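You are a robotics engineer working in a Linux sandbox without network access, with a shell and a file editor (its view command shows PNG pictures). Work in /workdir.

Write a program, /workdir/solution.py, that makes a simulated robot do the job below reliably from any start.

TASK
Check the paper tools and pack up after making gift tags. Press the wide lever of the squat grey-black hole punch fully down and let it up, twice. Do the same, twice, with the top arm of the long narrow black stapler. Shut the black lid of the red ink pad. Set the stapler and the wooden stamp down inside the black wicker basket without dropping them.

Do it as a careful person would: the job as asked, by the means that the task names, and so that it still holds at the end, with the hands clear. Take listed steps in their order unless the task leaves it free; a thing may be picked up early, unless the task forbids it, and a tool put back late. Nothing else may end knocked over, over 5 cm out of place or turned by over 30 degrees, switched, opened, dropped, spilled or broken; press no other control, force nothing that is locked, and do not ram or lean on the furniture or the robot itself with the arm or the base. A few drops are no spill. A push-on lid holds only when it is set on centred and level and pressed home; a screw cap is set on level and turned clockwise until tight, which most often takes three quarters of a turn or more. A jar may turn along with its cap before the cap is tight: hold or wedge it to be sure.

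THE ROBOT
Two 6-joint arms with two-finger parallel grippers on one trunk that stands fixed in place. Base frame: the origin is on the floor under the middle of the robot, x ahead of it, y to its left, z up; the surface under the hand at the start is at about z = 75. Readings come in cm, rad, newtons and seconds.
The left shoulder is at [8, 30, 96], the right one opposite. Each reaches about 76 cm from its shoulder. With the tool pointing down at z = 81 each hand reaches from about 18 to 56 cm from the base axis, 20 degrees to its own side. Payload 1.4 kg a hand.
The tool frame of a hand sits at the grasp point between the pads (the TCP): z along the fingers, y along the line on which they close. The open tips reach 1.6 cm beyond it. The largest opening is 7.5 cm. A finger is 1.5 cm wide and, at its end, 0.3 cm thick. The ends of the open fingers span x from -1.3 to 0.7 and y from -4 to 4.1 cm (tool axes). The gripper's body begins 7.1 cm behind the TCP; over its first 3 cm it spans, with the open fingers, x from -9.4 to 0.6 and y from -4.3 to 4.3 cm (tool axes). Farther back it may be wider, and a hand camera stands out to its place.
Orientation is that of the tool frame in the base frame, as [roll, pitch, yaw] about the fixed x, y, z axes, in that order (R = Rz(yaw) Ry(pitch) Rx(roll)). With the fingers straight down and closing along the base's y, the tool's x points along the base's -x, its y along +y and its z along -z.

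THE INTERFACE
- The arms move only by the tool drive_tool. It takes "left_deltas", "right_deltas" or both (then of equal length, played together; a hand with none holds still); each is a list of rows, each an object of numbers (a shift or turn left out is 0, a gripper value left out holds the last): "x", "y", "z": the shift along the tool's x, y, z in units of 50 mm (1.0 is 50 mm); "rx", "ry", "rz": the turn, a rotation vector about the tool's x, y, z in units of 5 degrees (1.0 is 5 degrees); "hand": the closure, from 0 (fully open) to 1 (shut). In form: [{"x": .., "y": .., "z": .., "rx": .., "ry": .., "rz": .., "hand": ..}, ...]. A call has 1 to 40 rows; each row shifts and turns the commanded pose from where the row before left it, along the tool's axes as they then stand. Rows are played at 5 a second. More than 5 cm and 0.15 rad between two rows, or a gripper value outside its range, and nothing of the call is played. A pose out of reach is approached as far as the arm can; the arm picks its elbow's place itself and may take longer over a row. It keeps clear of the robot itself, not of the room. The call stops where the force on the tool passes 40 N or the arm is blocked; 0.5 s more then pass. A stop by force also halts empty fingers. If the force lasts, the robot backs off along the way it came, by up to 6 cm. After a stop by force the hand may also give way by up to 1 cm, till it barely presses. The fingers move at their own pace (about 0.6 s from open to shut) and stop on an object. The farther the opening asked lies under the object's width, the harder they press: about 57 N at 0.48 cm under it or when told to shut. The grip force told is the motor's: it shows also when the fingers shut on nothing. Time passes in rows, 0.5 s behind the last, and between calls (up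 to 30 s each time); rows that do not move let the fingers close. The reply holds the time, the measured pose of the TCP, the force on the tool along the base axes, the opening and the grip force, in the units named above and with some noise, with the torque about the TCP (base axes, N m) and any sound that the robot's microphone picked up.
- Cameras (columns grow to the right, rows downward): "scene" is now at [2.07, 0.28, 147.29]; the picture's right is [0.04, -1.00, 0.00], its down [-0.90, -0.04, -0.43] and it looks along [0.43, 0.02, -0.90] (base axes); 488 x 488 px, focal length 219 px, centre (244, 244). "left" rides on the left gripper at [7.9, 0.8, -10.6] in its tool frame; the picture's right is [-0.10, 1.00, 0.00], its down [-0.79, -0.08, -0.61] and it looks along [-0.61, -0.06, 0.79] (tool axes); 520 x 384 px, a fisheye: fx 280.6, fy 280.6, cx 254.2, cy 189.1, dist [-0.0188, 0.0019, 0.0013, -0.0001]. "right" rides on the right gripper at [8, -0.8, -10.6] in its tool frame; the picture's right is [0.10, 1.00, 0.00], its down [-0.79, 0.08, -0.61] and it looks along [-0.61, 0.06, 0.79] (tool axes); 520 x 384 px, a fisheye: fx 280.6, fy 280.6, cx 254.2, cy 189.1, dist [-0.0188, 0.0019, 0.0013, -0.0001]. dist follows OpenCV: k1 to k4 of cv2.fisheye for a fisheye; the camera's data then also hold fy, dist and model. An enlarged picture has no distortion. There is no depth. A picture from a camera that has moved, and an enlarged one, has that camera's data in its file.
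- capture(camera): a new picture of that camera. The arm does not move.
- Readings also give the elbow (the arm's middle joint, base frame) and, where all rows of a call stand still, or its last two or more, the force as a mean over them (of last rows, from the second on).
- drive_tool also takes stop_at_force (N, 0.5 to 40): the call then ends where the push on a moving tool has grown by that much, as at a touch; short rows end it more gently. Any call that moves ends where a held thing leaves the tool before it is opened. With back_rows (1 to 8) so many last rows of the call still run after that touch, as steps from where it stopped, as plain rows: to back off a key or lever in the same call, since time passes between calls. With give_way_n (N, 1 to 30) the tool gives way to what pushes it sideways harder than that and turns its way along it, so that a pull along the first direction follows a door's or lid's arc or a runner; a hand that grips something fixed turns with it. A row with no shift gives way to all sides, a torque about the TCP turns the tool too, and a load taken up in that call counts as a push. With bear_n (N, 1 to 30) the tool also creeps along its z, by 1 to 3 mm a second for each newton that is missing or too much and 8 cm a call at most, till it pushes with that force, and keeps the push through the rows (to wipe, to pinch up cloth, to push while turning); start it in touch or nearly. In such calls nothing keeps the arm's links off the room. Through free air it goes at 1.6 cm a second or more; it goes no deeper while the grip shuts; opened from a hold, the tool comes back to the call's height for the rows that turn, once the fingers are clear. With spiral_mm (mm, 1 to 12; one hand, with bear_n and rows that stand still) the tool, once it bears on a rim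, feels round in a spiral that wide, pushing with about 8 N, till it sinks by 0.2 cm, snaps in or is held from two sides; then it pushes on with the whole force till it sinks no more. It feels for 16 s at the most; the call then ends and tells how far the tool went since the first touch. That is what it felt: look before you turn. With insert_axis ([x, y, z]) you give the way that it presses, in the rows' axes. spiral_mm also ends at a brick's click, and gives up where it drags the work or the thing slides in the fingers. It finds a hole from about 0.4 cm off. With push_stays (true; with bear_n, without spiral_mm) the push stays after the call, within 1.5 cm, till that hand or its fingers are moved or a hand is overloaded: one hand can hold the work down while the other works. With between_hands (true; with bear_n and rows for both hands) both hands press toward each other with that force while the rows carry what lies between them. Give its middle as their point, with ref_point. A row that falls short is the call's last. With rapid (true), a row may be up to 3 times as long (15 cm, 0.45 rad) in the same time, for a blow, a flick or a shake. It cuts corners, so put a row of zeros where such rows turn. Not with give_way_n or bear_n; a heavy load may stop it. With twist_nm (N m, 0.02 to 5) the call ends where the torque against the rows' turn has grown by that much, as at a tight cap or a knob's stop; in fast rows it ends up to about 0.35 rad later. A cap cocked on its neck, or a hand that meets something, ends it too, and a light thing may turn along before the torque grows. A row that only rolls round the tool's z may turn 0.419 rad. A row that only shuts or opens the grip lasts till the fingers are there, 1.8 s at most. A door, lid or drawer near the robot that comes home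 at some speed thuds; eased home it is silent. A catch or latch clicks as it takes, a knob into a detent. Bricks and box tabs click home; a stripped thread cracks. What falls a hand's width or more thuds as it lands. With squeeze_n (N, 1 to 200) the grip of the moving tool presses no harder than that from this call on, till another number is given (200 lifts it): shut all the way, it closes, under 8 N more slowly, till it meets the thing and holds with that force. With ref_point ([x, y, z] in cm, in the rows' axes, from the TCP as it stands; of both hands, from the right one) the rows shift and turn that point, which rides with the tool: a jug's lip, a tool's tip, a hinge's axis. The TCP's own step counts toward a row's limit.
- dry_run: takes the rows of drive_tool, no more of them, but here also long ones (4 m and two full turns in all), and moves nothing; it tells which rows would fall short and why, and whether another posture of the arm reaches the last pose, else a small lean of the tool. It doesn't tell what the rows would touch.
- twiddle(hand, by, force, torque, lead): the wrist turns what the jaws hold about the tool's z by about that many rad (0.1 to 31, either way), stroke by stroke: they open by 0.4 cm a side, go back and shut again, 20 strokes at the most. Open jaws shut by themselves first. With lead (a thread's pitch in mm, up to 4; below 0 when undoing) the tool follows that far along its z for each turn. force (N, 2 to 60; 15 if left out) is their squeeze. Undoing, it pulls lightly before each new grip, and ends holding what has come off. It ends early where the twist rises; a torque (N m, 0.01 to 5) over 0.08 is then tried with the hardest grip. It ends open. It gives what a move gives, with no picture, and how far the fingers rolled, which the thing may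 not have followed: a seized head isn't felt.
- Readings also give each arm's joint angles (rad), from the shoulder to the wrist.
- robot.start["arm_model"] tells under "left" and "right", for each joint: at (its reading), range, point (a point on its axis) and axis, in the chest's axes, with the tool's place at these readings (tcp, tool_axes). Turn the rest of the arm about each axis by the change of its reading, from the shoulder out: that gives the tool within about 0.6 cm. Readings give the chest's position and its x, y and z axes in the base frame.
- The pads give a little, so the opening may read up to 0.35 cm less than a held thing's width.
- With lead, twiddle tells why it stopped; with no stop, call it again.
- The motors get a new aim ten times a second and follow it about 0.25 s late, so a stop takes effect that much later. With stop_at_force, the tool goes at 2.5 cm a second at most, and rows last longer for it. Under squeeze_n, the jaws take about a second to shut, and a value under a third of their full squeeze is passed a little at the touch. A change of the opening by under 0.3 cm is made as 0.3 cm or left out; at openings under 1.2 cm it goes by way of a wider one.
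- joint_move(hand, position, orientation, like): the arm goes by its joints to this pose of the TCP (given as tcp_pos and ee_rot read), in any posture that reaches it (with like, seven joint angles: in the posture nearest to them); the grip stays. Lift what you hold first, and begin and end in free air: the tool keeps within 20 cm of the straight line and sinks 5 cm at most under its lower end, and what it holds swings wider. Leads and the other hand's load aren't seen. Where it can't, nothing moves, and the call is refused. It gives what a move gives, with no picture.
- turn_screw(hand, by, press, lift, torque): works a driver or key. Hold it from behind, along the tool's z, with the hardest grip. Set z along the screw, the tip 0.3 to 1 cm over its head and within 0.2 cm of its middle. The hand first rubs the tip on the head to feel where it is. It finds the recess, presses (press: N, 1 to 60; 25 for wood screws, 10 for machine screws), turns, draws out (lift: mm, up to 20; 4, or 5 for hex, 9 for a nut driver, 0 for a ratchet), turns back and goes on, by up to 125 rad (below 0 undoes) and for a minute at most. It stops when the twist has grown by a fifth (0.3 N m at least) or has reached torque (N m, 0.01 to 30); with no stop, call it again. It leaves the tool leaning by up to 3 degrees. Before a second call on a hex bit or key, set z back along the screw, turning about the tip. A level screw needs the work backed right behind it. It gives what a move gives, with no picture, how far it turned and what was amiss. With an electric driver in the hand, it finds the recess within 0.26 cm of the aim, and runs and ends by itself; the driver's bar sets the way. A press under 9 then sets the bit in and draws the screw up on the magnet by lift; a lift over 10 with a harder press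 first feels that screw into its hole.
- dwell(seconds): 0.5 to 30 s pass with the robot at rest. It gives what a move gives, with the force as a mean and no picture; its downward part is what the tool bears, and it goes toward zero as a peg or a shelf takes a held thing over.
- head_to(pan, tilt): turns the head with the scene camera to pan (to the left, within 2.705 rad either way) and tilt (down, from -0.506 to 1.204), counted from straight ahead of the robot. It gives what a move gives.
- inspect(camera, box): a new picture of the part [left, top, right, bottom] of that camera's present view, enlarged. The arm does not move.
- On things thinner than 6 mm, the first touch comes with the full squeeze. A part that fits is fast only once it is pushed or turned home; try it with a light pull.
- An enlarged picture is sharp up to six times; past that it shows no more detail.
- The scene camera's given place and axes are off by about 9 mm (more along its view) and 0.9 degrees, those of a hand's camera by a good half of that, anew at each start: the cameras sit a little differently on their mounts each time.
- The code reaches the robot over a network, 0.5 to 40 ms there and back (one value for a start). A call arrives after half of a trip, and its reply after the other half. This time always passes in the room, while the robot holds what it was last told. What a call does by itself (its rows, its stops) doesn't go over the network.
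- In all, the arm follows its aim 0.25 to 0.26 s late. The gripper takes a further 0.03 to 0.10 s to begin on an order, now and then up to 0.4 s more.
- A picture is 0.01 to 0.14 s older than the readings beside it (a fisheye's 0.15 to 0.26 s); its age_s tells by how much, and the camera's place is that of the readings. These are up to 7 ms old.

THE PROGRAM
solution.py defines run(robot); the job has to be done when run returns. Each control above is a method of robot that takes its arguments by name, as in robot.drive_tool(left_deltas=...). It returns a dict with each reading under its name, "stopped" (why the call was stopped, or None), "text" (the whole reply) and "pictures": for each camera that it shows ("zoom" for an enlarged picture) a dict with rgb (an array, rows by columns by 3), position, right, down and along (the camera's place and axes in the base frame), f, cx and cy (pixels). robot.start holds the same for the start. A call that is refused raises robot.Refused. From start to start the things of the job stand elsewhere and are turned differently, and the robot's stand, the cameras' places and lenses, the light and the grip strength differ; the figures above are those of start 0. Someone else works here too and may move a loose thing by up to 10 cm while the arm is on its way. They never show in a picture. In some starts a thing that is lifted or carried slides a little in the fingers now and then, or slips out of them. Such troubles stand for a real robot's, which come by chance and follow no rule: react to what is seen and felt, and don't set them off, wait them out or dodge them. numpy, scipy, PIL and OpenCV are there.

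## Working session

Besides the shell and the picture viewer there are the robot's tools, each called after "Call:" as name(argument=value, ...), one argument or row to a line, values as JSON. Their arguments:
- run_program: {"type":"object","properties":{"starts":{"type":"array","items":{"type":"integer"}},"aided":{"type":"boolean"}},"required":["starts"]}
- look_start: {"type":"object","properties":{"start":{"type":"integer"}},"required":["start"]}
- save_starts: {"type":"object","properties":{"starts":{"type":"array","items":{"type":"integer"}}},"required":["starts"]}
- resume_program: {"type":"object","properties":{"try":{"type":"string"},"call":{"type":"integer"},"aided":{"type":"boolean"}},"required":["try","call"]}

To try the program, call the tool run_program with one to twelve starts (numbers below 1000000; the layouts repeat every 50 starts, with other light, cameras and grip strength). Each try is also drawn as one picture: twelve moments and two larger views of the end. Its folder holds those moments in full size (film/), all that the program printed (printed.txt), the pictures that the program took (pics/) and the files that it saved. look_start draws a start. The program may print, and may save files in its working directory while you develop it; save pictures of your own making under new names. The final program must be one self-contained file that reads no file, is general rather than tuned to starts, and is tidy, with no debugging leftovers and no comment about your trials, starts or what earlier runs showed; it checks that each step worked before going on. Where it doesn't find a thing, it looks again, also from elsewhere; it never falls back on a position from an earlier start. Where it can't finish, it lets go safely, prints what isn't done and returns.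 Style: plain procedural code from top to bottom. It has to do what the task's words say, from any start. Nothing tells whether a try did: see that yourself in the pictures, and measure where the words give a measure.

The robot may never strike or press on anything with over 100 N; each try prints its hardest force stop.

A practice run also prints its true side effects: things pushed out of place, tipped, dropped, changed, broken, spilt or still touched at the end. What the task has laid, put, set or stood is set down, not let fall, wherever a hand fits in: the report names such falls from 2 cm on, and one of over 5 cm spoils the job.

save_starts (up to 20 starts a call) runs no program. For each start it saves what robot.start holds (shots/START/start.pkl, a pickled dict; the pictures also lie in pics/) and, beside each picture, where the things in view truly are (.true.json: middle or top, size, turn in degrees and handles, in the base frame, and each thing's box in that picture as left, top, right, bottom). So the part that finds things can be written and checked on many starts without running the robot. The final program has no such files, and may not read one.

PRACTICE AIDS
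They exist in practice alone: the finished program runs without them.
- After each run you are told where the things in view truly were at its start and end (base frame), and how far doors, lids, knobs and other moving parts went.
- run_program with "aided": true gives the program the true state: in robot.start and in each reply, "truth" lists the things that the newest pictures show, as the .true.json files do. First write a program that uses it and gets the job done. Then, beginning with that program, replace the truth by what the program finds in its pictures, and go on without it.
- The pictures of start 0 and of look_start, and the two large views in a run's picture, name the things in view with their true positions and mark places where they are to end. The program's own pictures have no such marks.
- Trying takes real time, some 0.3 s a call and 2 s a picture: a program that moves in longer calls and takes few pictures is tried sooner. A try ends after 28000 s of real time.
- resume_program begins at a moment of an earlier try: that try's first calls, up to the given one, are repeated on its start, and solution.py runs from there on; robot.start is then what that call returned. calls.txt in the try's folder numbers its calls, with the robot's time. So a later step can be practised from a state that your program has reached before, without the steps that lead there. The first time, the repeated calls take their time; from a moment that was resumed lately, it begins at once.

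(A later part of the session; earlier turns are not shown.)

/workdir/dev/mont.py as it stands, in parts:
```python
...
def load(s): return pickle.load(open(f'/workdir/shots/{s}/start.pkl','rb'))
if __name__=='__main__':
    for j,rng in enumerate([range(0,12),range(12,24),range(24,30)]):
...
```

View /workdir/dev/v.png

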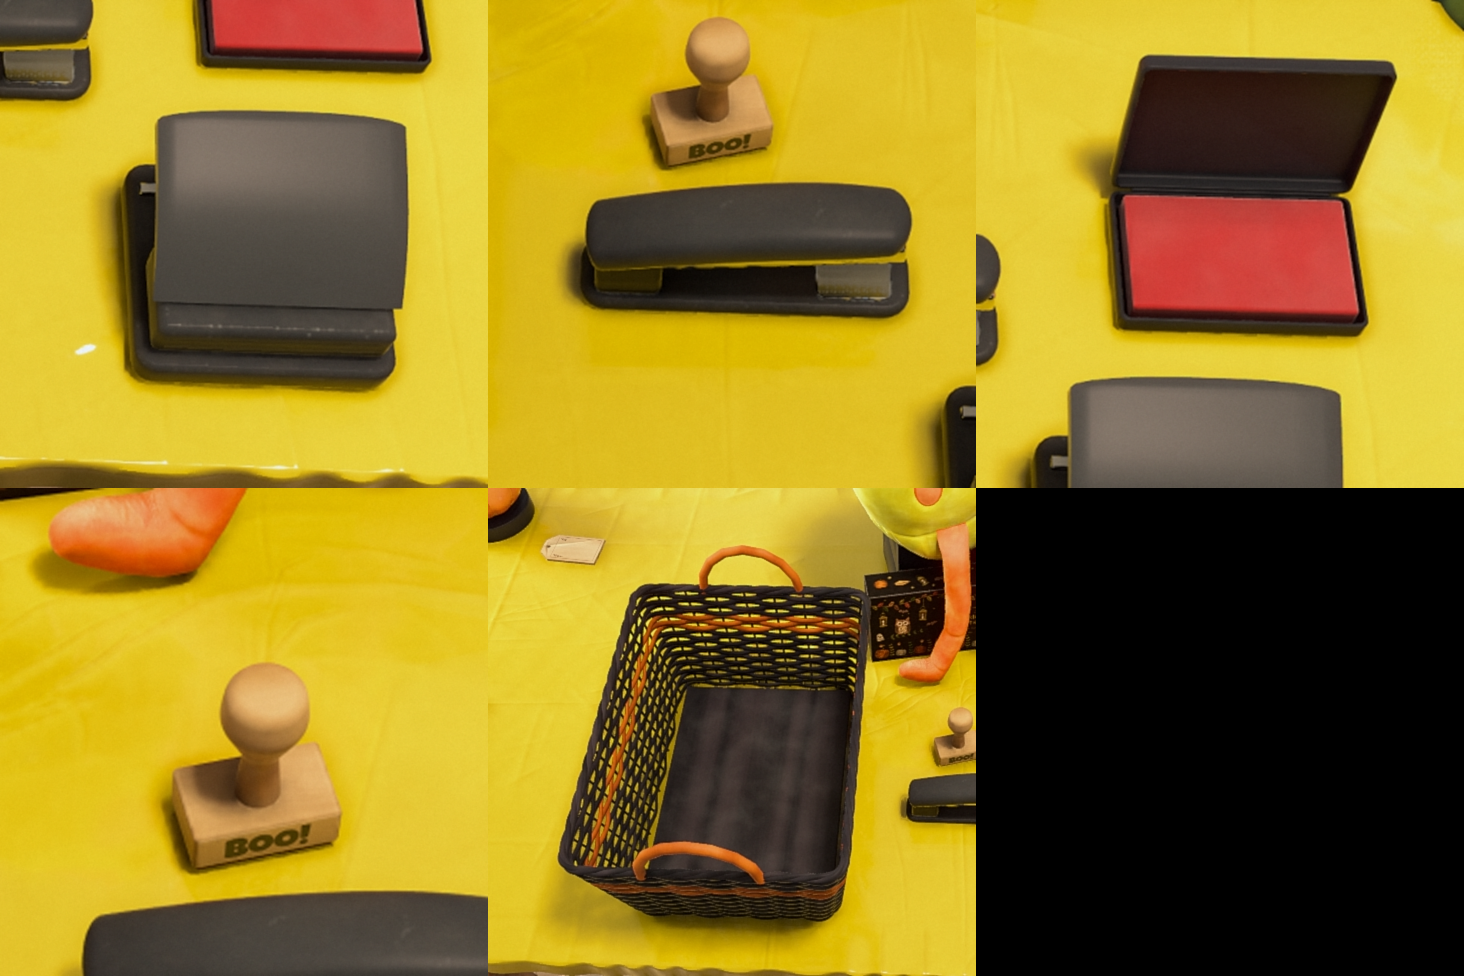

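View /workdir/runs/004_start0/film.png

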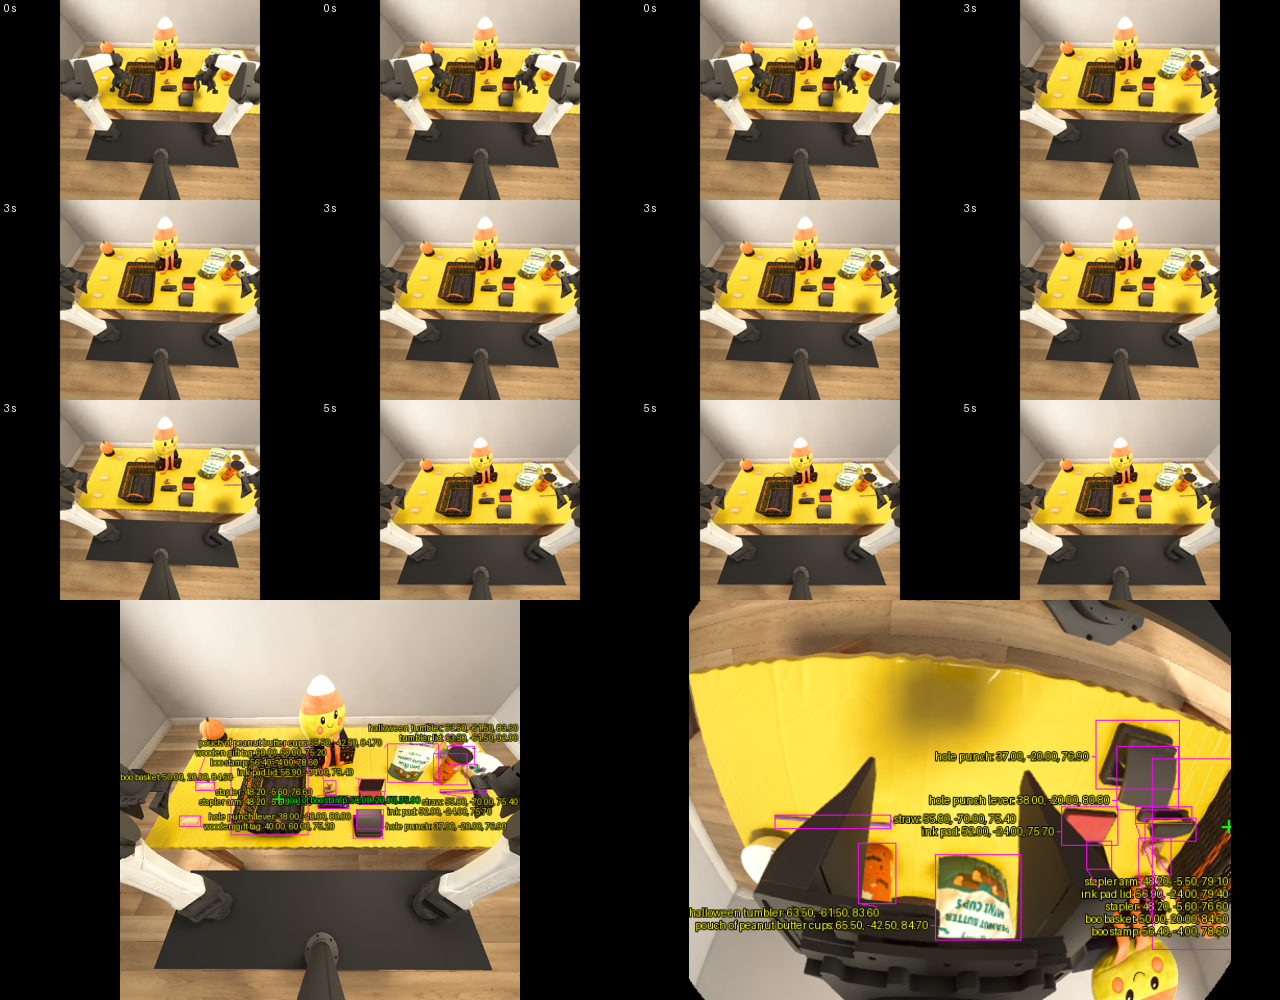

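```bash
cd /workdir; cat > dev/base.py <<'EOF'
import numpy as np, cv2, pickle
from scipy.spatial.transform import Rotation as Rot
def rotv(v): return Rot.from_rotvec(v).as_matrix()
def logr(R): return Rot.from_matrix(R).as_rotvec()
def Rz(a): return rotv([0,0,a])
def Ry(a): return rotv([0,a,0])
def Rx(a): return rotv([a,0,0])
DOWN=np.diag([-1.,1,-1])
def orient(az,tilt,roll):
    "degrees; fingers lean toward az by tilt"
    return Rz(np.radians(az))@Ry(-np.radians(tilt))@DOWN@Rz(np.radians(roll))
YA={'left':np.array([6,30.]),'right':np.array([6,-30.])}
def ik(hand,p,R):
    W=p-16.62*R[:,2]-4.41*R[:,0]
    d=W[:2]-YA[hand]; phi=np.arctan2(d[1],d[0])
    u=np.array([np.cos(phi),np.sin(phi),0]); a=np.array([-u[1],u[0],0])
    z=R[:,2]; psi=np.arcsin(z@a); th=np.arctan2(z@u,z[2])%(2*np.pi)
    c=np.sin(th)*u+np.cos(th)*np.array([0,0,1]); b=np.cross(a,c)
    roll=np.arctan2(-b@R[:,1],b@R[:,0])
    r=np.hypot(*d)-2-7.4*np.sin(th); h=W[2]-96-7.4*np.cos(th)
    D=np.hypot(r,h); ce=(D*D-26.4**2-25.22**2)/(2*26.4*25.22)
    e=np.arccos(np.clip(ce,-1,1)); j1=np.arctan2(r,h)-np.arctan2(25.22*np.sin(e),26.4+25.22*np.cos(e))
    j3=e+0.2401; j4=th-j1-j3
    return np.array([phi,j1,j3,j4,psi,roll]),D
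def pose(r,hand):
    return np.array(r[hand+'_tcp_pos']),Rot.from_euler('xyz',r[hand+'_ee_rot']).as_matrix()
def rows_to(p0,R0,p1,R1,step=2.5,rstep=0.1,**kw):
    w=logr(R0.T@R1); n=int(max(1,np.ceil(np.linalg.norm(p1-p0)/step),np.ceil(np.linalg.norm(w)/rstep)))
    rows=[]
    for i in range(n):
        R=R0@rotv(w*i/n); d=R.T@(p1-p0)/n/5; t=np.degrees(w/n)/5
        rows.append(dict(x=d[0],y=d[1],z=d[2],rx=t[0],ry=t[1],rz=t[2],**kw))
    return [{k:float(v) for k,v in r.items()} for r in rows]
ST={}
LOG=[]
def drive(robot,hand,rows,**kw):
    for i in range(0,len(rows),40):
        r=robot.drive_tool(**{hand+'_deltas':rows[i:i+40]},**kw); ST['r']=r
        if r['stopped']: print('STOPPED',r['stopped']); break
    return r
def goto(robot,hand,p,R,step=2.5,it=1,say=True,**kw):
    p=np.array(p,float)
    q,D=ik(hand,p,R)
    if D>51.5 or abs(q[3])>1.53 or abs(q[5])>2.05: print('IK?',hand,p,q.round(2),D)
    for k in range(it):
        p0,R0=pose(ST['r'],hand)
        r=drive(robot,hand,rows_to(p0,R0,p,R,step),**kw)
        p1,R1=pose(r,hand)
        if say: print(hand,'to',p.round(1),'err',(p1-p).round(2),np.degrees(logr(R1@R.T)).round(1),'F',r[hand+'_ft_force'])
        if r['stopped']: break
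    return r
def project(pic,P):
    d=np.asarray(P,float)-pic['position']
    x,y,z=d@pic['right'],d@pic['down'],d@pic['along']
    if pic.get('model')=='fisheye':
        rr=np.hypot(x,y)+1e-9; t=np.arctan2(rr,z); k=pic['dist']
        td=t*(1+k[0]*t**2+k[1]*t**4+k[2]*t**6+k[3]*t**8)
        return np.stack([pic['cx']+pic['f']*td*x/rr,pic['cy']+pic['fy']*td*y/rr],-1)
    return np.stack([pic['cx']+pic['f']*x/z,pic['cy']+pic['f']*y/z],-1)
def snap(robot,cam,tag=''):
    pic=robot.capture(camera=cam)['pictures'][cam]; LOG.append((tag,cam,pic,{k:v for k,v in ST['r'].items() if k!='pictures'})); return pic
def zoom(robot,pic,c,h,tag='',cam='scene'):
    c=np.array(c,float); u=project(pic,c); s=h*pic['f']/np.linalg.norm(c-pic['position'])
    H,W=pic['rgb'].shape[:2]
    z=robot.inspect(camera=cam,box=[max(0,int(u[0]-s)),max(0,int(u[1]-s)),min(W,int(u[0]+s)),min(H,int(u[1]+s))])['pictures']['zoom']
    LOG.append((tag,'zoom',z,{k:v for k,v in ST['r'].items() if k!='pictures'})); return z
def truth(r): return {t['name']:t for t in r['truth']}
def dump(): pickle.dump(LOG,open('log.pkl','wb'))
EOF
cat > dev/e1.py <<'EOF'
def run(robot):
    ST['r']=robot.start
    for h in ('left','right'): print(ik(h,*pose(ST['r'],h)),ST['r'][h+'_joint angles'])
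    drive(robot,'left',[{'z':-0.6}]*4); drive(robot,'right',[{'z':-0.6}]*4)
    for k in range(3): print(drive(robot,'right',[{'z':0}])['right_tcp_pos'])
    goto(robot,'left',[30,45,100],orient(20,10,0),it=3)
    goto(robot,'right',[45,-15,98],orient(20,20,0),it=3)
    print(ik('right',*pose(ST['r'],'right')),ST['r']['right_joint angles'])
    sc=snap(robot,'scene')
    goto(robot,'right',[55,-5,102],orient(27,80,0),it=2)
    zoom(robot,sc,[48,-8,104],16)
    goto(robot,'right',[55,-5,102],orient(27,80,90),it=2)
    print(ik('right',*pose(ST['r'],'right')),ST['r']['right_joint angles'])
    zoom(robot,sc,[48,-8,102],16)
    zoom(robot,sc,[53,-6,102],7)
    drive(robot,'right',[{'hand':1}])
    zoom(robot,sc,[53,-6,102],7); snap(robot,'right')
    goto(robot,'right',[55,-5,102],orient(27,60,0),it=2)
    zoom(robot,sc,[53,-6,104],9)
    drive(robot,'right',[{'hand':0}])
    zoom(robot,sc,[53,-6,104],9)
    goto(robot,'right',[40,-5,100],orient(40,20,0),it=2)
    zoom(robot,sc,[37,-8,108],18)
    goto(robot,'right',[40,-5,100],orient(40,20,90),it=2)
    zoom(robot,sc,[37,-8,108],18)
    goto(robot,'right',[40,-5,100],orient(40,20,-90),it=2)
    zoom(robot,sc,[37,-8,108],18)
    print(ST['r']['text'])
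    dump()
EOF
cat > dev/sheet.py <<'EOF'
import sys,glob,cv2,numpy as np,os
def sheet(files,out='/workdir/dev/v.png',cols=3,w=488,h=None):
    ims=[]
    h=h or w
    for f in files:
        im=cv2.imread(f) if isinstance(f,str) else f
        s=min(w/im.shape[1],h/im.shape[0]); im=cv2.resize(im,None,fx=s,fy=s,interpolation=cv2.INTER_AREA)
        c=np.zeros((h,w,3),np.uint8); c[:im.shape[0],:im.shape[1]]=im[:h,:w]
        if isinstance(f,str): cv2.putText(c,os.path.basename(f)[:-4],(3,14),0,0.5,(255,0,0),1)
        ims.append(c)
    while len(ims)%cols: ims.append(ims[0]*0)
    cv2.imwrite(out,np.vstack([np.hstack(ims[i:i+cols]) for i in range(0,len(ims),cols)]))
if __name__=='__main__':
    cols=int(os.environ.get('C',3)); w=int(os.environ.get('W',488)); h=int(os.environ.get('H',w))
    sheet(sys.argv[1:],cols=cols,w=w,h=h)
EOF
cat dev/base.py dev/e1.py > solution.py
```

```text
(no output)
```

Call:
run_program(
  starts=[0],
)

```text
start 0: the program ran to its end; ended at 38 s after 36 calls; force stops 0; side effects: none; picture: runs/005_start0/film.png
truly, at the start (base frame, cm): hole punch lever middle [38.0, -20.0, 80.8], turned to -0.0 degrees (shut 0.0, open 16.0); stapler arm middle [48.2, -5.5, 79.1], turned to -0.0 degrees (shut 0.0, open 9.0); ink pad lid middle [56.9, -24.0, 79.4], turned to 100.0 degrees (shut 0.0, open 180.0); stapler middle [48.2, -5.6, 76.6], turned 90.0 degrees; boo basket middle [50.0, 20.0, 84.6], turned 0.0 degrees; boo stamp middle [56.4, -4.0, 78.6], turned -75.0 degrees; hole punch middle [37.0, -20.0, 76.9], turned 90.0 degrees; ink pad middle [52.0, -24.0, 75.7], turned -90.0 degrees; pouch of peanut butter cups middle [65.5, -42.5, 84.7], turned -112.0 degrees; wooden gift tag middle [40.0, 60.0, 75.2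], turned -90.0 degrees; wooden gift tag middle [60.0, 60.0, 75.2], turned -90.0 degrees; tumbler lid middle [63.5, -61.5, 92.0], turned -80.0 degrees; halloween tumbler middle [63.5, -61.5, 83.6], turned -80.0 degrees; bath bomb box flap middle [77.3, -17.2, 80.3], turned to 0.0 degrees (shut 0.0, open 150.0); black bath bomb box middle [74.8, -4.8, 80.4], turned -79.0 degrees; straw middle [55.8, -70.0, 75.4], turned -87.0 degrees
truly, at the end (base frame, cm): hole punch lever middle [38.0, -20.0, 80.8], turned to -0.0 degrees (shut 0.0, open 16.0); stapler arm middle [48.2, -5.5, 79.1], turned to -0.0 degrees (shut 0.0, open 9.0); ink pad lid middle [56.9, -24.0, 79.4], turned to 100.0 degrees (shut 0.0, open 180.0); stapler middle [48.2, -5.6, 76.6], turned 90.0 degrees; boo basket middle [50.0, 20.0, 84.6], turned 0.0 degrees; boo stamp middle [56.4, -4.0, 78.6], turned -75.0 degrees; hole punch middle [37.0, -20.0, 76.9], turned 90.0 degrees; wooden gift tag middle [40.0, 60.0, 75.2], turned -90.0 degrees; ink pad middle [52.0, -24.0, 75.7], turned -90.0 degrees; black bath bomb box middle [74.8, -4.8, 80.4], turned -79.0 degrees; wooden gift tag middle [60.0, 60.0, 75.2], turned -90.0 degrees; candy corn plush toy middle [75.3, -0.8, 89.4]; bath bomb box flap middle [77.3, -17.2, 80.3], turned to 0.0 degrees (shut 0.0, open 150.0)
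truly, parts that move: hole punch lever turns from 0 (shut) to 16 (open) degrees: -0 at the start, -0 to -0 on the way, -0 at the end; stapler arm turns from 0 (shut) to 9 (open) degrees: -0 at the start, -0 to -0 on the way, -0 at the end; ink pad lid turns from 0 (shut) to 180 (open) degrees: 100 at the start, 100 to 100 on the way, 100 at the end; bath bomb box flap turns from 0 (shut) to 150 (open) degrees: 0 at the start, 0 to 0 on the way, 0 at the end
.4] F [6.4, 2.6, 3.3]
right to [ 45. -15.  98.] err [0.06 0.04 0.09] [ 0.1 -0.1 -0.1] F [1.9, 0.5, 0.6]
right to [ 45. -15.  98.] err [0.04 0.03 0.08] [ 0.1 -0.1  0.2] F [3.3, 1.4, 2.0]
(array([ 0.3674251 ,  0.41199851,  1.3210671 ,  1.05754038, -0.00350728,
        0.01392813]), np.float64(44.26624798530749)) [0.367, 0.412, 0.0, 1.321, 1.058, 1.574, 0.014]
right to [ 55.  -5. 102.] err [ 0.12 -0.16  0.43] [ 0.  -0.4 -0.3] F [1.0, -1.0, 2.5]
right to [ 55.  -5. 102.] err [-0.08  0.07  0.14] [-0.  -0.4  0. ] F [1.3, -0.2, 1.2]
right to [ 55.  -5. 102.] err [-0.27  0.11 -0.15] [-0.5  0.2  0.5] F [-0.7, 0.4, 1.1]
right to [ 55.  -5. 102.] err [-0.17  0.07 -0.34] [-0.2  0.4  0.2] F [-4.3, -0.7, 0.8]
(array([ 0.36005498,  0.35077265,  2.08471407, -0.68029282,  0.11321335,
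        1.54972838]), np.float64(31.191786847447176)) [0.36, 0.349, 0.0, 2.086, -0.679, 1.457, 1.55]
right to [ 55.  -5. 102.] err [-0.04 -0.18  0.2 ] [0.9 0.1 0.2] F [-5.6, -2.4, -2.2]
right to [ 55.  -5. 102.] err [-0.02 -0.09 -0.17] [-0.3  0.  -0.4] F [-4.9, -3.1, -1.6]
right to [ 40.  -5. 100.] err [ 0.23  0.11 -0.05] [-0.4 -0.4 -0.4] F [1.5, 1.1, 1.6]
right to [ 40.  -5. 100.] err [ 0.01  0.26 -0.02] [0.  0.3 0. ] F [5.4, 3.6, 3.6]
right to [ 40.  -5. 100.] err [-0.13  0.01 -0.5 ] [-0.5  0.5  0.9] F [6.3, 4.1, 3.3]
right to [ 40.  -5. 100.] err [-0.18 -0.01 -0.13] [-0.1  0.4 -0.3] F [6.2, 3.2, 2.1]
right to [ 40.  -5. 100.] err [ 0.24 -0.22  0.08] [-37.  -31.3 133.6] F [2.6, 1.5, 1.3]
right to [ 40.  -5. 100.] err [ 0.28 -0.28  0.08] [-37.1 -31.3 133.5] F [2.7, 1.6, 0.7]
t: 38.3
left_tcp_pos: [29.89, 44.96, 99.84]
left_ee_rot: [-3.134, 0.173, -2.787]
left_ft_force: [2.0, 1.0, 1.3]
left_ft_torque: [0.04, 0.06, 0.04]
left_gripper_width: 7.5
left_gripper_force: 0.1
left_joint angles: [-0.553, 0.049, 0.0, 1.686, 1.239, 1.531, -0.195]
left_elbow: [8.8, 31.71, 122.4]
right_tcp_pos: [40.28, -5.28, 100.08]
right_ee_rot: [2.864, -0.213, 1.637]
right_ft_force: [2.7, 1.6, 0.7]
right_ft_torque: [0.0, -0.06, -0.01]
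right_gripper_width: 7.5
right_gripper_force: 0.1
right_joint angles: [0.506, 0.185, 0.0, 1.634, 0.981, 1.503, 2.051]
right_elbow: [12.02, -26.7, 121.91]
right hand out of reach, approached as far as the arm can: row 1 (row 1: joint 6 at its end (1 is at the shoulder); short by 0.1 cm and 0.105 rad)
right joints allow a turn about the tool's z of: [0.0, -4.189]
chest position: [0.01, 0.01, 95.99]
chest axes: [[1.0, 0.0, 0.0], [0.0, 1.0, 0.0], [0.0, 0.0, 1.0]]
head pan, tilt: [0.042, 1.126]
```

```bash
cd /workdir; head -14 runs/005_start0/printed.txt | cut -c1-200; python3 dev/sheet.py $(ls runs/005_start0/pics/*zoom.png | head -8) $(ls runs/005_start0/pics/*right.png | tail -1)
```

```text
(array([ 0.00498637,  0.46529884,  1.62742465,  1.04889833, -0.0085926 ,
        0.00339384]), np.float64(39.69828528010236)) [-0.005, 0.466, 0.0, 1.627, 1.049, 1.562, -0.003]
(array([-0.00500908,  0.4665701 ,  1.63011918,  1.04287745, -0.00758578,
       -0.00341652]), np.float64(39.65381596060229)) [-0.005, 0.466, 0.0, 1.63, 1.044, 1.578, -0.003]
[39.63, -30.3, 100.27]
[39.63, -30.3, 100.28]
[39.63, -30.3, 100.28]
left to [ 30.  45. 100.] err [0.03 0.06 0.22] [0.1 0.3 0. ] F [4.2, 1.4, 2.0]
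left to [ 30.  45. 100.] err [0.01 0.06 0.02] [0.1 0.4 0. ] F [2.8, 0.5, 2.0]
left to [ 30.  45. 100.] err [-0.04 -0.03 -0.12] [-0.3 -0.   0.2] F [4.3, 1.6, 2.5]
right to [ 45. -15.  98.] err [0.1  0.09 0.11] [ 0.3 -0.2 -0.4] F [6.4, 2.6, 3.3]
right to [ 45. -15.  98.] err [0.06 0.04 0.09] [ 0.1 -0.1 -0.1] F [1.9, 0.5, 0.6]
right to [ 45. -15.  98.] err [0.04 0.03 0.08] [ 0.1 -0.1  0.2] F [3.3, 1.4, 2.0]
(array([ 0.3674251 ,  0.41199851,  1.3210671 ,  1.05754038, -0.00350728,
```

View /workdir/dev/v.png

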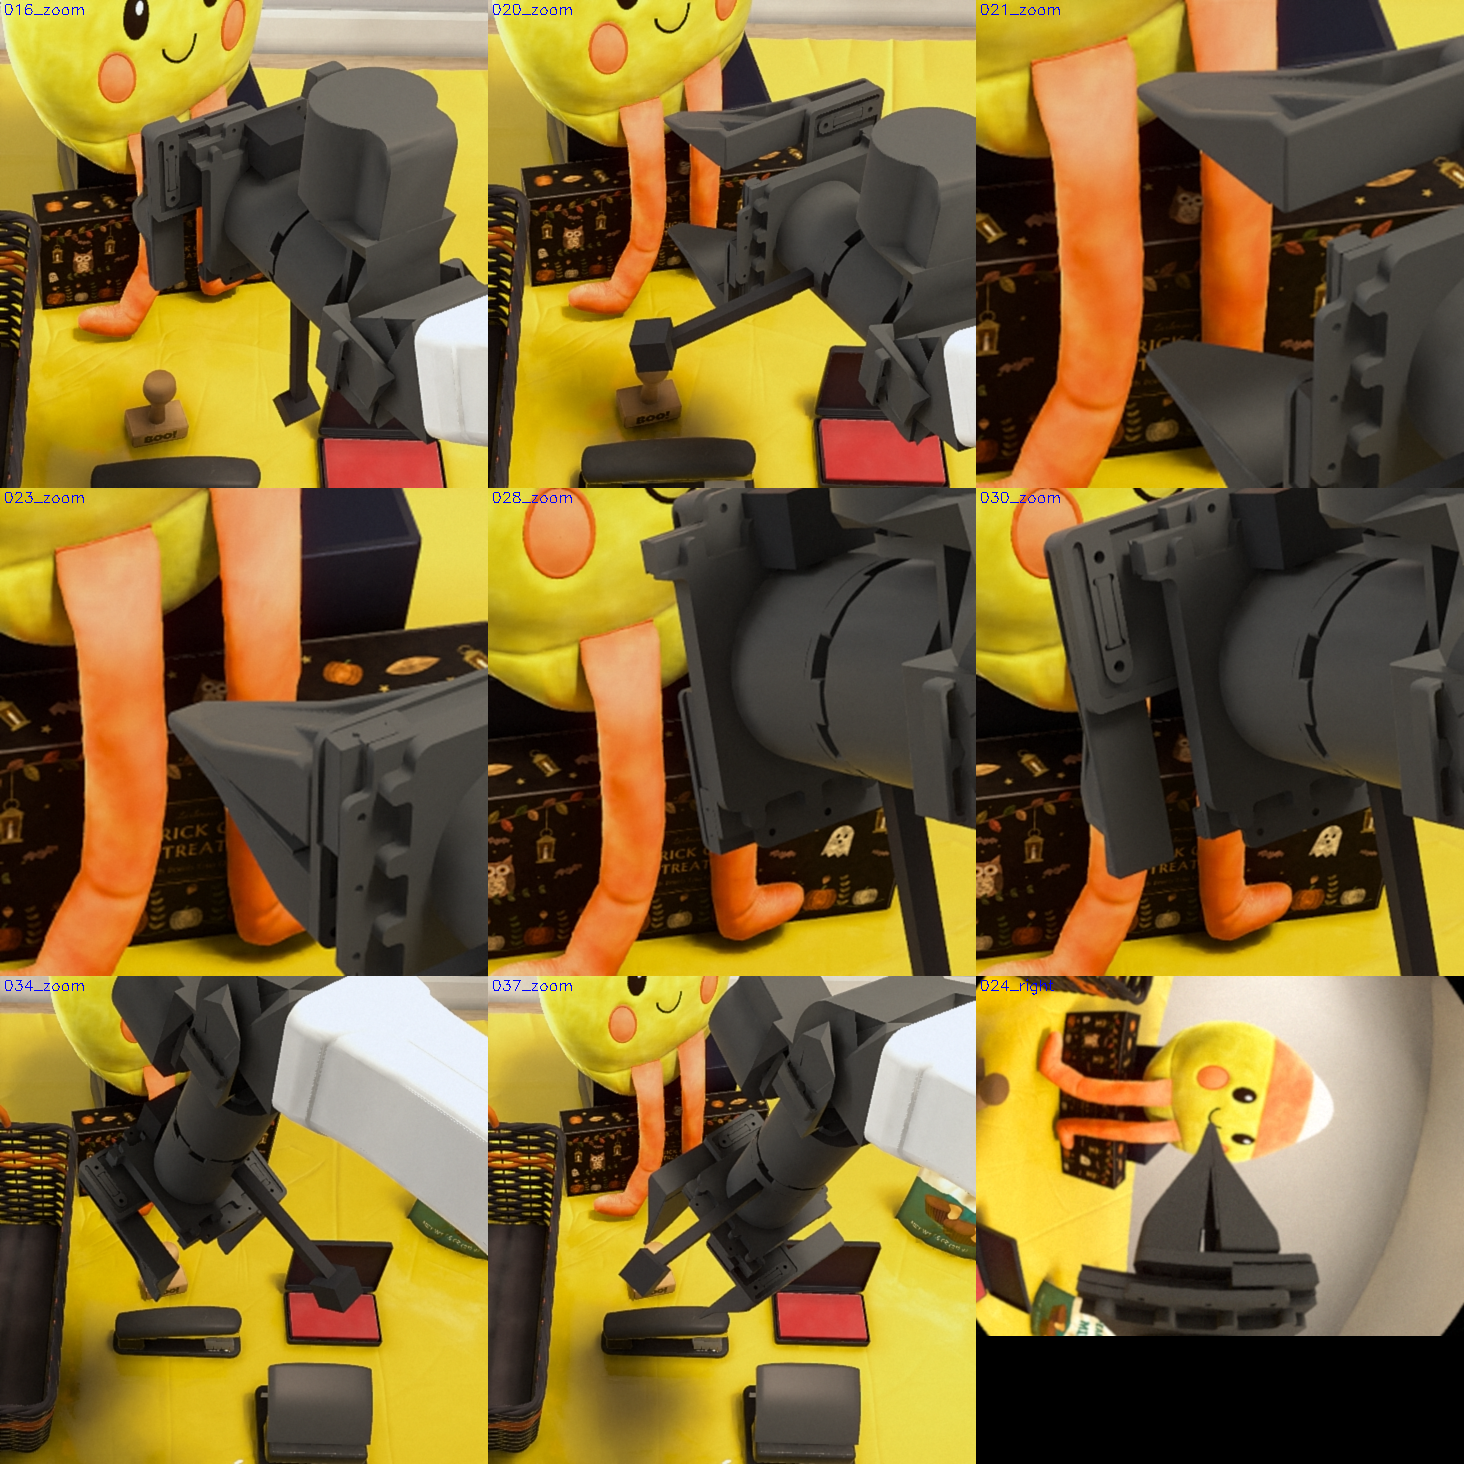

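```bash
cd /workdir; cat > dev/e2.py <<'EOF'
def run(robot):
    ST['r']=robot.start
    drive(robot,'left',[{'z':-0.6}]*4); drive(robot,'right',[{'z':-0.6}]*4)
    goto(robot,'left',[30,45,100],orient(20,10,0))
    sc=snap(robot,'scene')
    goto(robot,'right',[42,0,105],orient(50,70,0))
    p=np.array([42,5,105.])
    v=p+[0,-8,0]-sc['position']; v/=np.linalg.norm(v)
    z=np.array([0,1.,0]); z-=v*(z@v); z/=np.linalg.norm(z)
    for name,x in [('top',v),('side',np.cross(v,z))]:
        R=np.stack([x,np.cross(z,x),z],1)
        print(name,ik('right',p,R))
        goto(robot,'right',p,R,it=2)
        for hand in (0,1):
            drive(robot,'right',[{'hand':hand}])
            zoom(robot,sc,p-10*z,17,name); zoom(robot,sc,p-3*z-2*x,7,name)
        drive(robot,'right',[{'hand':0}])
    goto(robot,'right',[42,0,105],orient(50,70,0))
    for p,o in [([30,-14,88],(35,45,0)),([36,-32,86],(50,45,0)),([44,-36,85],(55,45,0)),([40,-20,92],(15,20,0)),([48,-6,90],(30,20,0)),([50,-22,90],(10,20,0))]:
        goto(robot,'right',[p[0],p[1],97],orient(*o)); goto(robot,'right',p,orient(*o)); robot.dwell(seconds=0.5)
        snap(robot,'right','obj'); goto(robot,'right',[p[0],p[1],97],orient(*o))
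    dump()
EOF
cat dev/base.py dev/e2.py > solution.py
```

```text
(no output)
```

Call:
run_program(
  starts=[0],
  aided=true,
)

```text
start 0: the program ran to its end; ended at 62 s after 54 calls; force stops 0; side effects: none; picture: runs/006_start0/film.png
truly, at the start (base frame, cm): hole punch lever middle [38.0, -20.0, 80.8], turned to -0.0 degrees (shut 0.0, open 16.0); stapler arm middle [48.2, -5.5, 79.1], turned to -0.0 degrees (shut 0.0, open 9.0); ink pad lid middle [56.9, -24.0, 79.4], turned to 100.0 degrees (shut 0.0, open 180.0); stapler middle [48.2, -5.6, 76.6], turned 90.0 degrees; boo basket middle [50.0, 20.0, 84.6], turned 0.0 degrees; boo stamp middle [56.4, -4.0, 78.6], turned -75.0 degrees; hole punch middle [37.0, -20.0, 76.9], turned 90.0 degrees; ink pad middle [52.0, -24.0, 75.7], turned -90.0 degrees; pouch of peanut butter cups middle [65.5, -42.5, 84.7], turned -112.0 degrees; wooden gift tag middle [40.0, 60.0, 75.2], turned -90.0 degrees; wooden gift tag middle [60.0, 60.0, 75.2], turned -90.0 degrees; tumbler lid middle [63.5, -61.5, 92.0], turned -80.0 degrees; halloween tumbler middle [63.5, -61.5, 83.6], turned -80.0 degrees; bath bomb box flap middle [77.3, -17.2, 80.3], turned to 0.0 degrees (shut 0.0, open 150.0); black bath bomb box middle [74.8, -4.8, 80.4], turned -79.0 degrees; straw middle [55.8, -70.0, 75.4], turned -87.0 degrees
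truly, at the end (base frame, cm): hole punch lever middle [38.0, -20.0, 80.8], turned to -0.0 degrees (shut 0.0, open 16.0); stapler arm middle [48.2, -5.5, 79.1], turned to -0.0 degrees (shut 0.0, open 9.0); ink pad lid middle [56.9, -24.0, 79.4], turned to 100.0 degrees (shut 0.0, open 180.0); stapler middle [48.2, -5.6, 76.6], turned 90.0 degrees; boo basket middle [50.0, 20.0, 84.6], turned 0.0 degrees; boo stamp middle [56.4, -4.0, 78.6], turned -75.0 degrees; ink pad middle [52.0, -24.0, 75.7], turned -90.0 degrees; hole punch middle [37.0, -20.0, 76.9], turned 90.0 degrees; pouch of peanut butter cups middle [65.5, -42.5, 84.7], turned -112.0 degrees; wooden gift tag middle [40.0, 60.0, 75.2], turned -90.0 degrees; bath bomb box flap middle [77.3, -17.2, 80.3], turned to 0.0 degrees (shut 0.0, open 150.0); black bath bomb box middle [74.8, -4.8, 80.4], turned -79.0 degrees; candy corn plush toy middle [75.3, -0.8, 89.4]; navy box lid middle [85.6, -3.4, 86.2], turned -78.0 degrees; wooden gift tag middle [60.0, 60.0, 75.2], turned -90.0 degrees; tumbler lid middle [63.5, -61.5, 92.0], turned -80.0 degrees
truly, parts that move: hole punch lever turns from 0 (shut) to 16 (open) degrees: -0 at the start, -0 to -0 on the way, -0 at the end; stapler arm turns from 0 (shut) to 9 (open) degrees: -0 at the start, -0 to -0 on the way, -0 at the end; ink pad lid turns from 0 (shut) to 180 (open) degrees: 100 at the start, 100 to 100 on the way, 100 at the end; bath bomb box flap turns from 0 (shut) to 150 (open) degrees: 0 at the start, 0 to 0 on the way, 0 at the end
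left to [ 30.  45. 100.] err [0.09 0.09 0.07] [ 0.2  0.3 -0.1] F [-0.9, -0.7, -1.6]
right to [ 42.   0. 105.] err [-0.11 -0.14  0.8 ] [ 0.3 -0.6 -0.6] F [-2.7, -2.4, 0.4]
top (array([ 0.52327807,  0.22625594,  2.09310206, -0.67181877,  1.00749163,
       -0.82241716]), np.float64(31.019137577494753))
right to [ 42.   5. 105.] err [-0.31  0.14 -0.58] [-0.4  1.   0.2] F [-6.3, -3.6, -0.1]
right to [ 42.   5. 105.] err [-0.01 -0.02 -0.18] [0.  0.  0.3] F [-2.8, -0.9, 0.1]
side (array([ 0.51995106,  0.36575455,  2.20820905, -0.92601794,  1.01080879,
       -2.39369369]), np.float64(28.5963374515192))
IK? right [ 42.   5. 105.] [ 0.52  0.37  2.21 -0.93  1.01 -2.39] 28.5963374515192
right to [ 42.   5. 105.] err [0.39 0.06 0.5 ] [ 2.1 17.  -0.5] F [0.6, 0.1, 2.1]
right to [ 42.   5. 105.] err [0.41 0.02 0.33] [ 3.  15.2 -0.1] F [-4.2, -0.9, 3.0]
right to [ 42.   0. 105.] err [-0.21  0.07 -0.63] [-0.1  0.2  0.6] F [-2.4, -1.1, -2.5]
right to [ 30. -14.  97.] err [0.21 0.39 0.47] [ 0.3 -0.2  0.4] F [3.3, 3.3, 2.1]
right to [ 30. -14.  88.] err [-0.02 -0.03  0.18] [ 0.1 -0.  -0.8] F [-0.7, 0.4, 3.6]
right to [ 30. -14.  97.] err [-0.1  -0.21 -1.01] [-0.8  0.8 -0.3] F [-1.4, 0.2, -4.5]
right to [ 36. -32.  97.] err [-0.14 -0.18  0.32] [-0.1 -0.6  0.1] F [-3.5, 3.6, -2.4]
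right to [ 36. -32.  86.] err [0.34 0.04 0.6 ] [ 0.1 -0.8  0.1] F [-0.7, -0.3, 2.9]
right to [ 36. -32.  97.] err [-0.08  0.13 -0.8 ] [ 0.7  1.5 -0.1] F [0.9, 0.3, -2.6]
right to [ 44. -36.  97.] err [-0.08  0.02  0.69] [-1.1 -0.6 -0.1] F [-6.4, 4.4, -3.3]
right to [ 44. -36.  85.] err [ 0.21 -0.03  0.55] [-0.2 -0.4  0.2] F [2.0, -1.4, 1.8]
right to [ 44. -36.  97.] err [-0.11 -0.01 -1.38] [0.6 1.4 0.2] F [-0.9, 2.4, -3.6]
right to [ 40. -20.  97.] err [-0.07 -0.3   0.67] [ 0.5 -1.3 -0.3] F [0.7, 0.8, 0.3]
right to [ 40. -20.  92.] err [0.07 0.16 0.53] [ 0.3 -0.3  0.1] F [-1.7, -0.5, 0.3]
right to [ 40. -20.  97.] err [ 0.18  0.35 -0.52] [-0.1  0.7  0.1] F [-5.0, -1.4, -4.0]
right to [48. -6. 97.] err [ 0.   -0.33  0.57] [-0.3 -0.6 -0.5] F [3.8, 0.6, 3.1]
right to [48. -6. 90.] err [ 0.31 -0.04 -0.06] [-0.2  0.1 -0.3] F [2.9, 1.8, 1.6]
right to [48. -6. 97.] err [-0.11 -0.1  -0.29] [0.1 0.  0. ] F [2.9, 1.8, 1.2]
right to [ 50. -22.  97.] err [ 0.08  0.31 -0.62] [-0.2  0.8  0.8] F [3.6, 1.0, -0.2]
right to [ 50. -22.  90.] err [0.33 0.21 0.55] [-0.  -0.4  0.4] F [6.4, 1.0, 3.0]
right to [ 50. -22.  97.] err [-0.27 -0.19 -0.65] [-0.   0.5 -0.3] F [-3.4, 1.0, -4.3]
```

```bash
cd /workdir; cat > dev/t1.py <<'EOF'
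import sys; sys.path.insert(0,'/workdir/dev')
from base import *; from sheet import sheet
L=pickle.load(open('runs/006_start0/log.pkl','rb'))
ims=[]
for tag,cam,pic,r in L:
    if cam!='zoom': continue
    im=pic['rgb'][...,::-1].copy(); im=(255*(im/255.)**0.65).astype(np.uint8); p,R=pose(r,'right')
    ax=1 if tag=='top' else 0
    big=pic['f']<1100
    for a in range(-14,13,2 if big else 1):
        for z in range(-24,3,2 if big else 1):
            P=np.zeros(3); P[ax]=a; P[2]=z
            u=project(pic,p+R@P); cv2.circle(im,tuple(int(t) for t in u),2 if (a==0 or z==0) else 1,(0,0,255) if (a%10==0 or z%10==0) else (255,255,0),-1)
    ims.append(im)
sheet([ims[i] for i in (0,1,3,4,5,7)])
sheet([pic['rgb'][...,::-1].copy() for tag,cam,pic,r in L if tag=='obj'],out='dev/v2.png',w=520,h=384)
EOF
python3 dev/t1.py
```

```text
(no output)
```

View /workdir/dev/v.png

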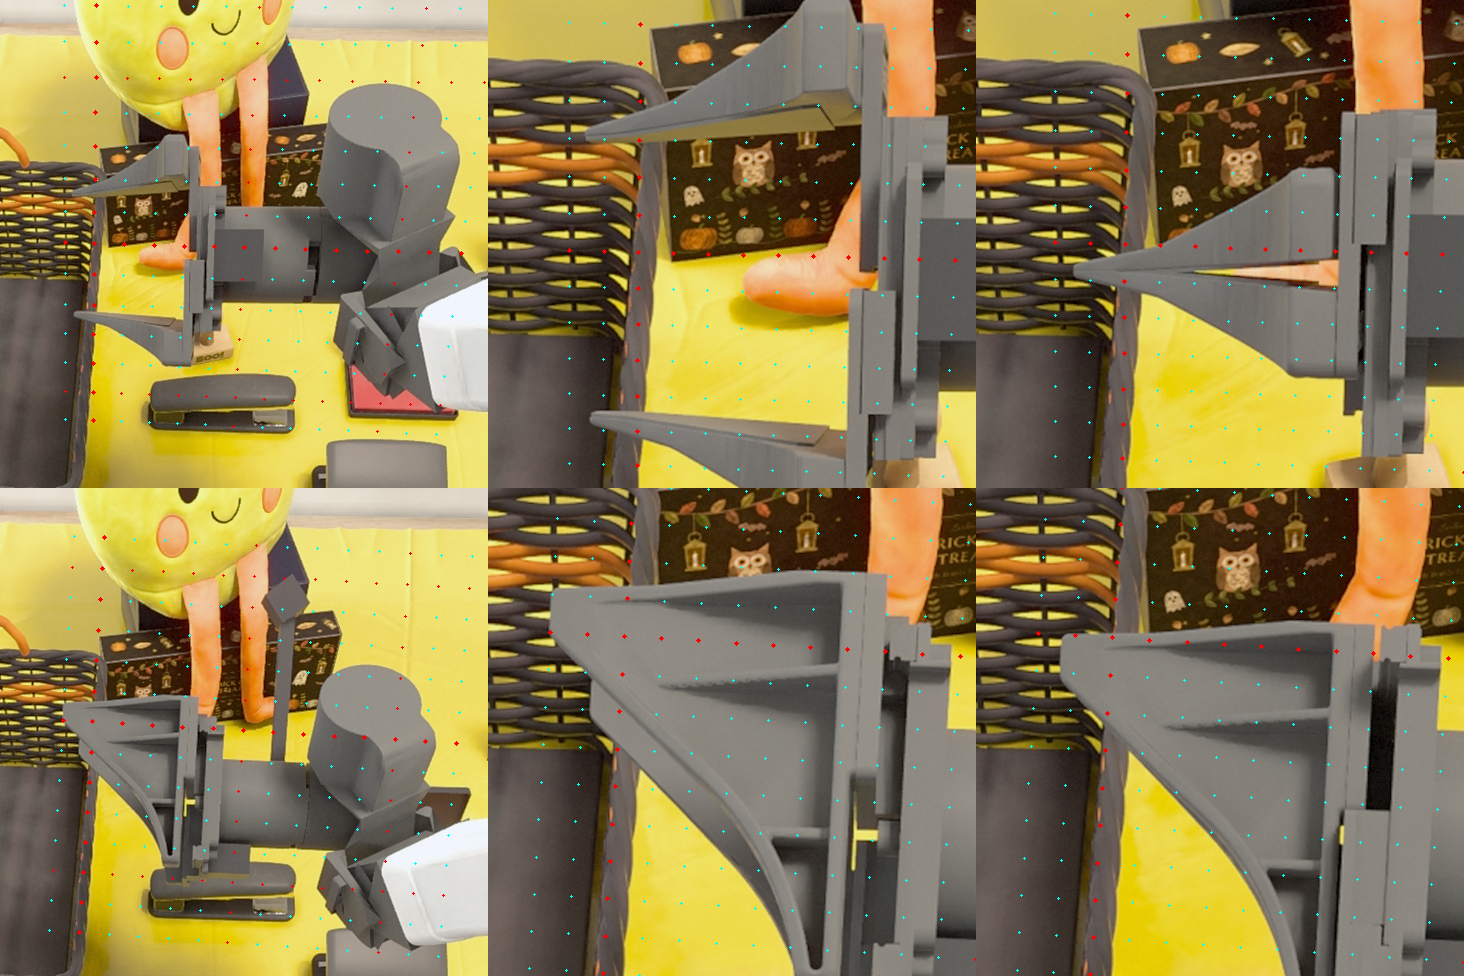

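View /workdir/dev/v2.png

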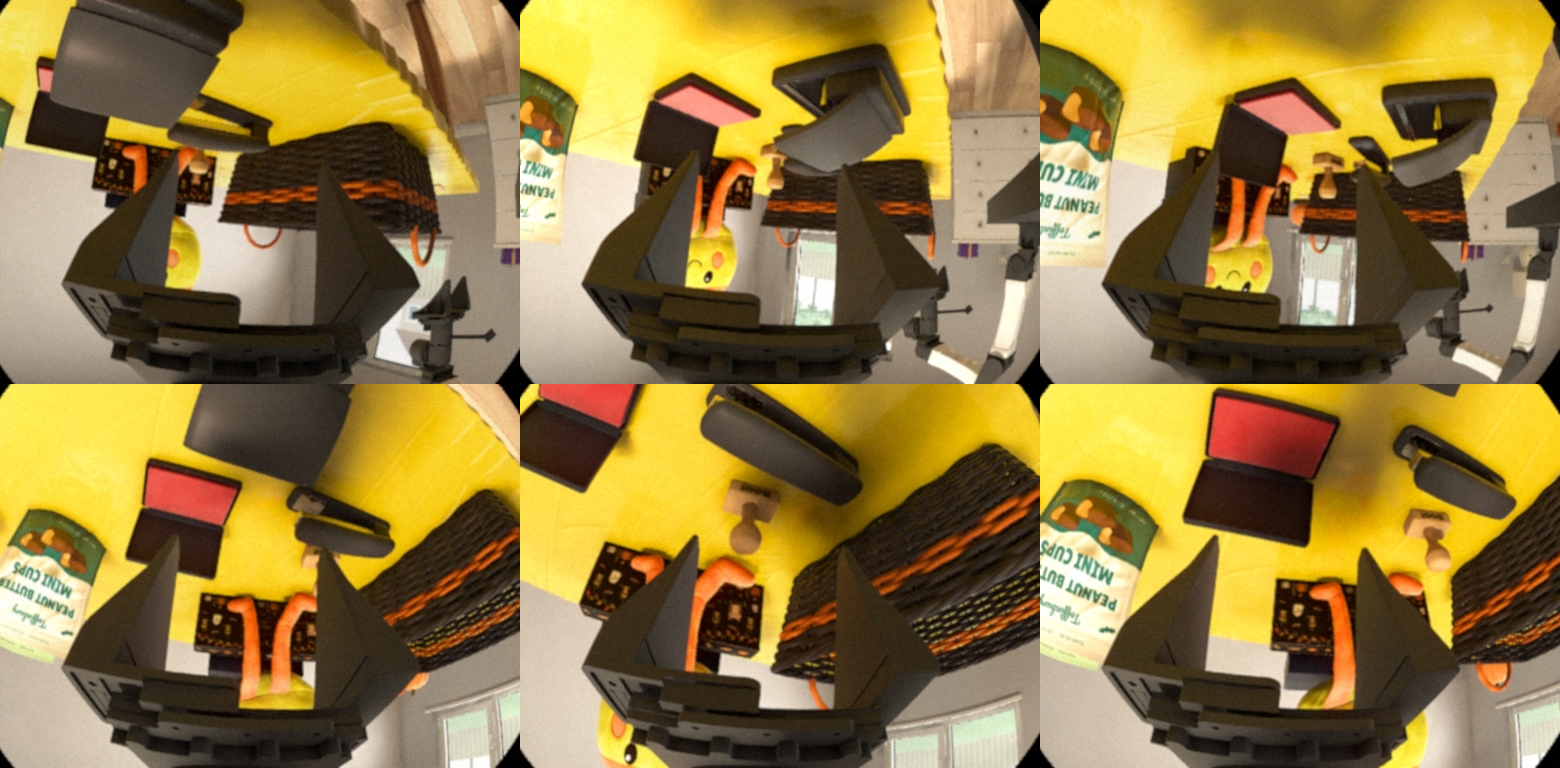

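```bash
cd /workdir; cat > dev/e3.py <<'EOF'
def down(robot,hand,dz,**kw):
    p0,R0=pose(ST['r'],hand)
    return drive(robot,hand,rows_to(p0,R0,p0+[0,0,-dz],R0,0.5),**kw)
def run(robot):
    ST['r']=robot.start; T=truth(robot.start)
    drive(robot,'left',[{'z':-0.6,'ry':0.6}]*4); drive(robot,'right',[{'z':-0.6,'hand':1}]*4)
    goto(robot,'left',[30,45,100],orient(20,10,0))
    sc=snap(robot,'scene')
    for name,tilt in (('hole punch lever',10),('stapler arm',15)):
        h=np.array(T[name]['handles'][0]); az=np.degrees(np.arctan2(h[1]+30,h[0]-6))
        R=orient(az,tilt,0); tip=R@[0,0,1.6]
        goto(robot,'right',h+[0,0,10]-tip,R,say=False); goto(robot,'right',h+[0,0,1]-tip,R,it=2)
        snap(robot,'right'); zoom(robot,sc,h,10)
        for k in range(14):
            r=down(robot,'right',0.7); p,R1=pose(r,'right')
            print(k,(p+R1@[0,0,1.6]-h).round(2),np.degrees(logr(R1@R.T)).round(1),r['right_ft_force'],truth(r).get(name,{}).get('now'))
            if r['stopped']: break
        snap(robot,'right'); zoom(robot,sc,h,10)
        goto(robot,'right',h+[0,0,10]-tip,R,it=2)
    dump()
EOF
cat dev/base.py dev/e3.py > solution.py
```

```text
(no output)
```

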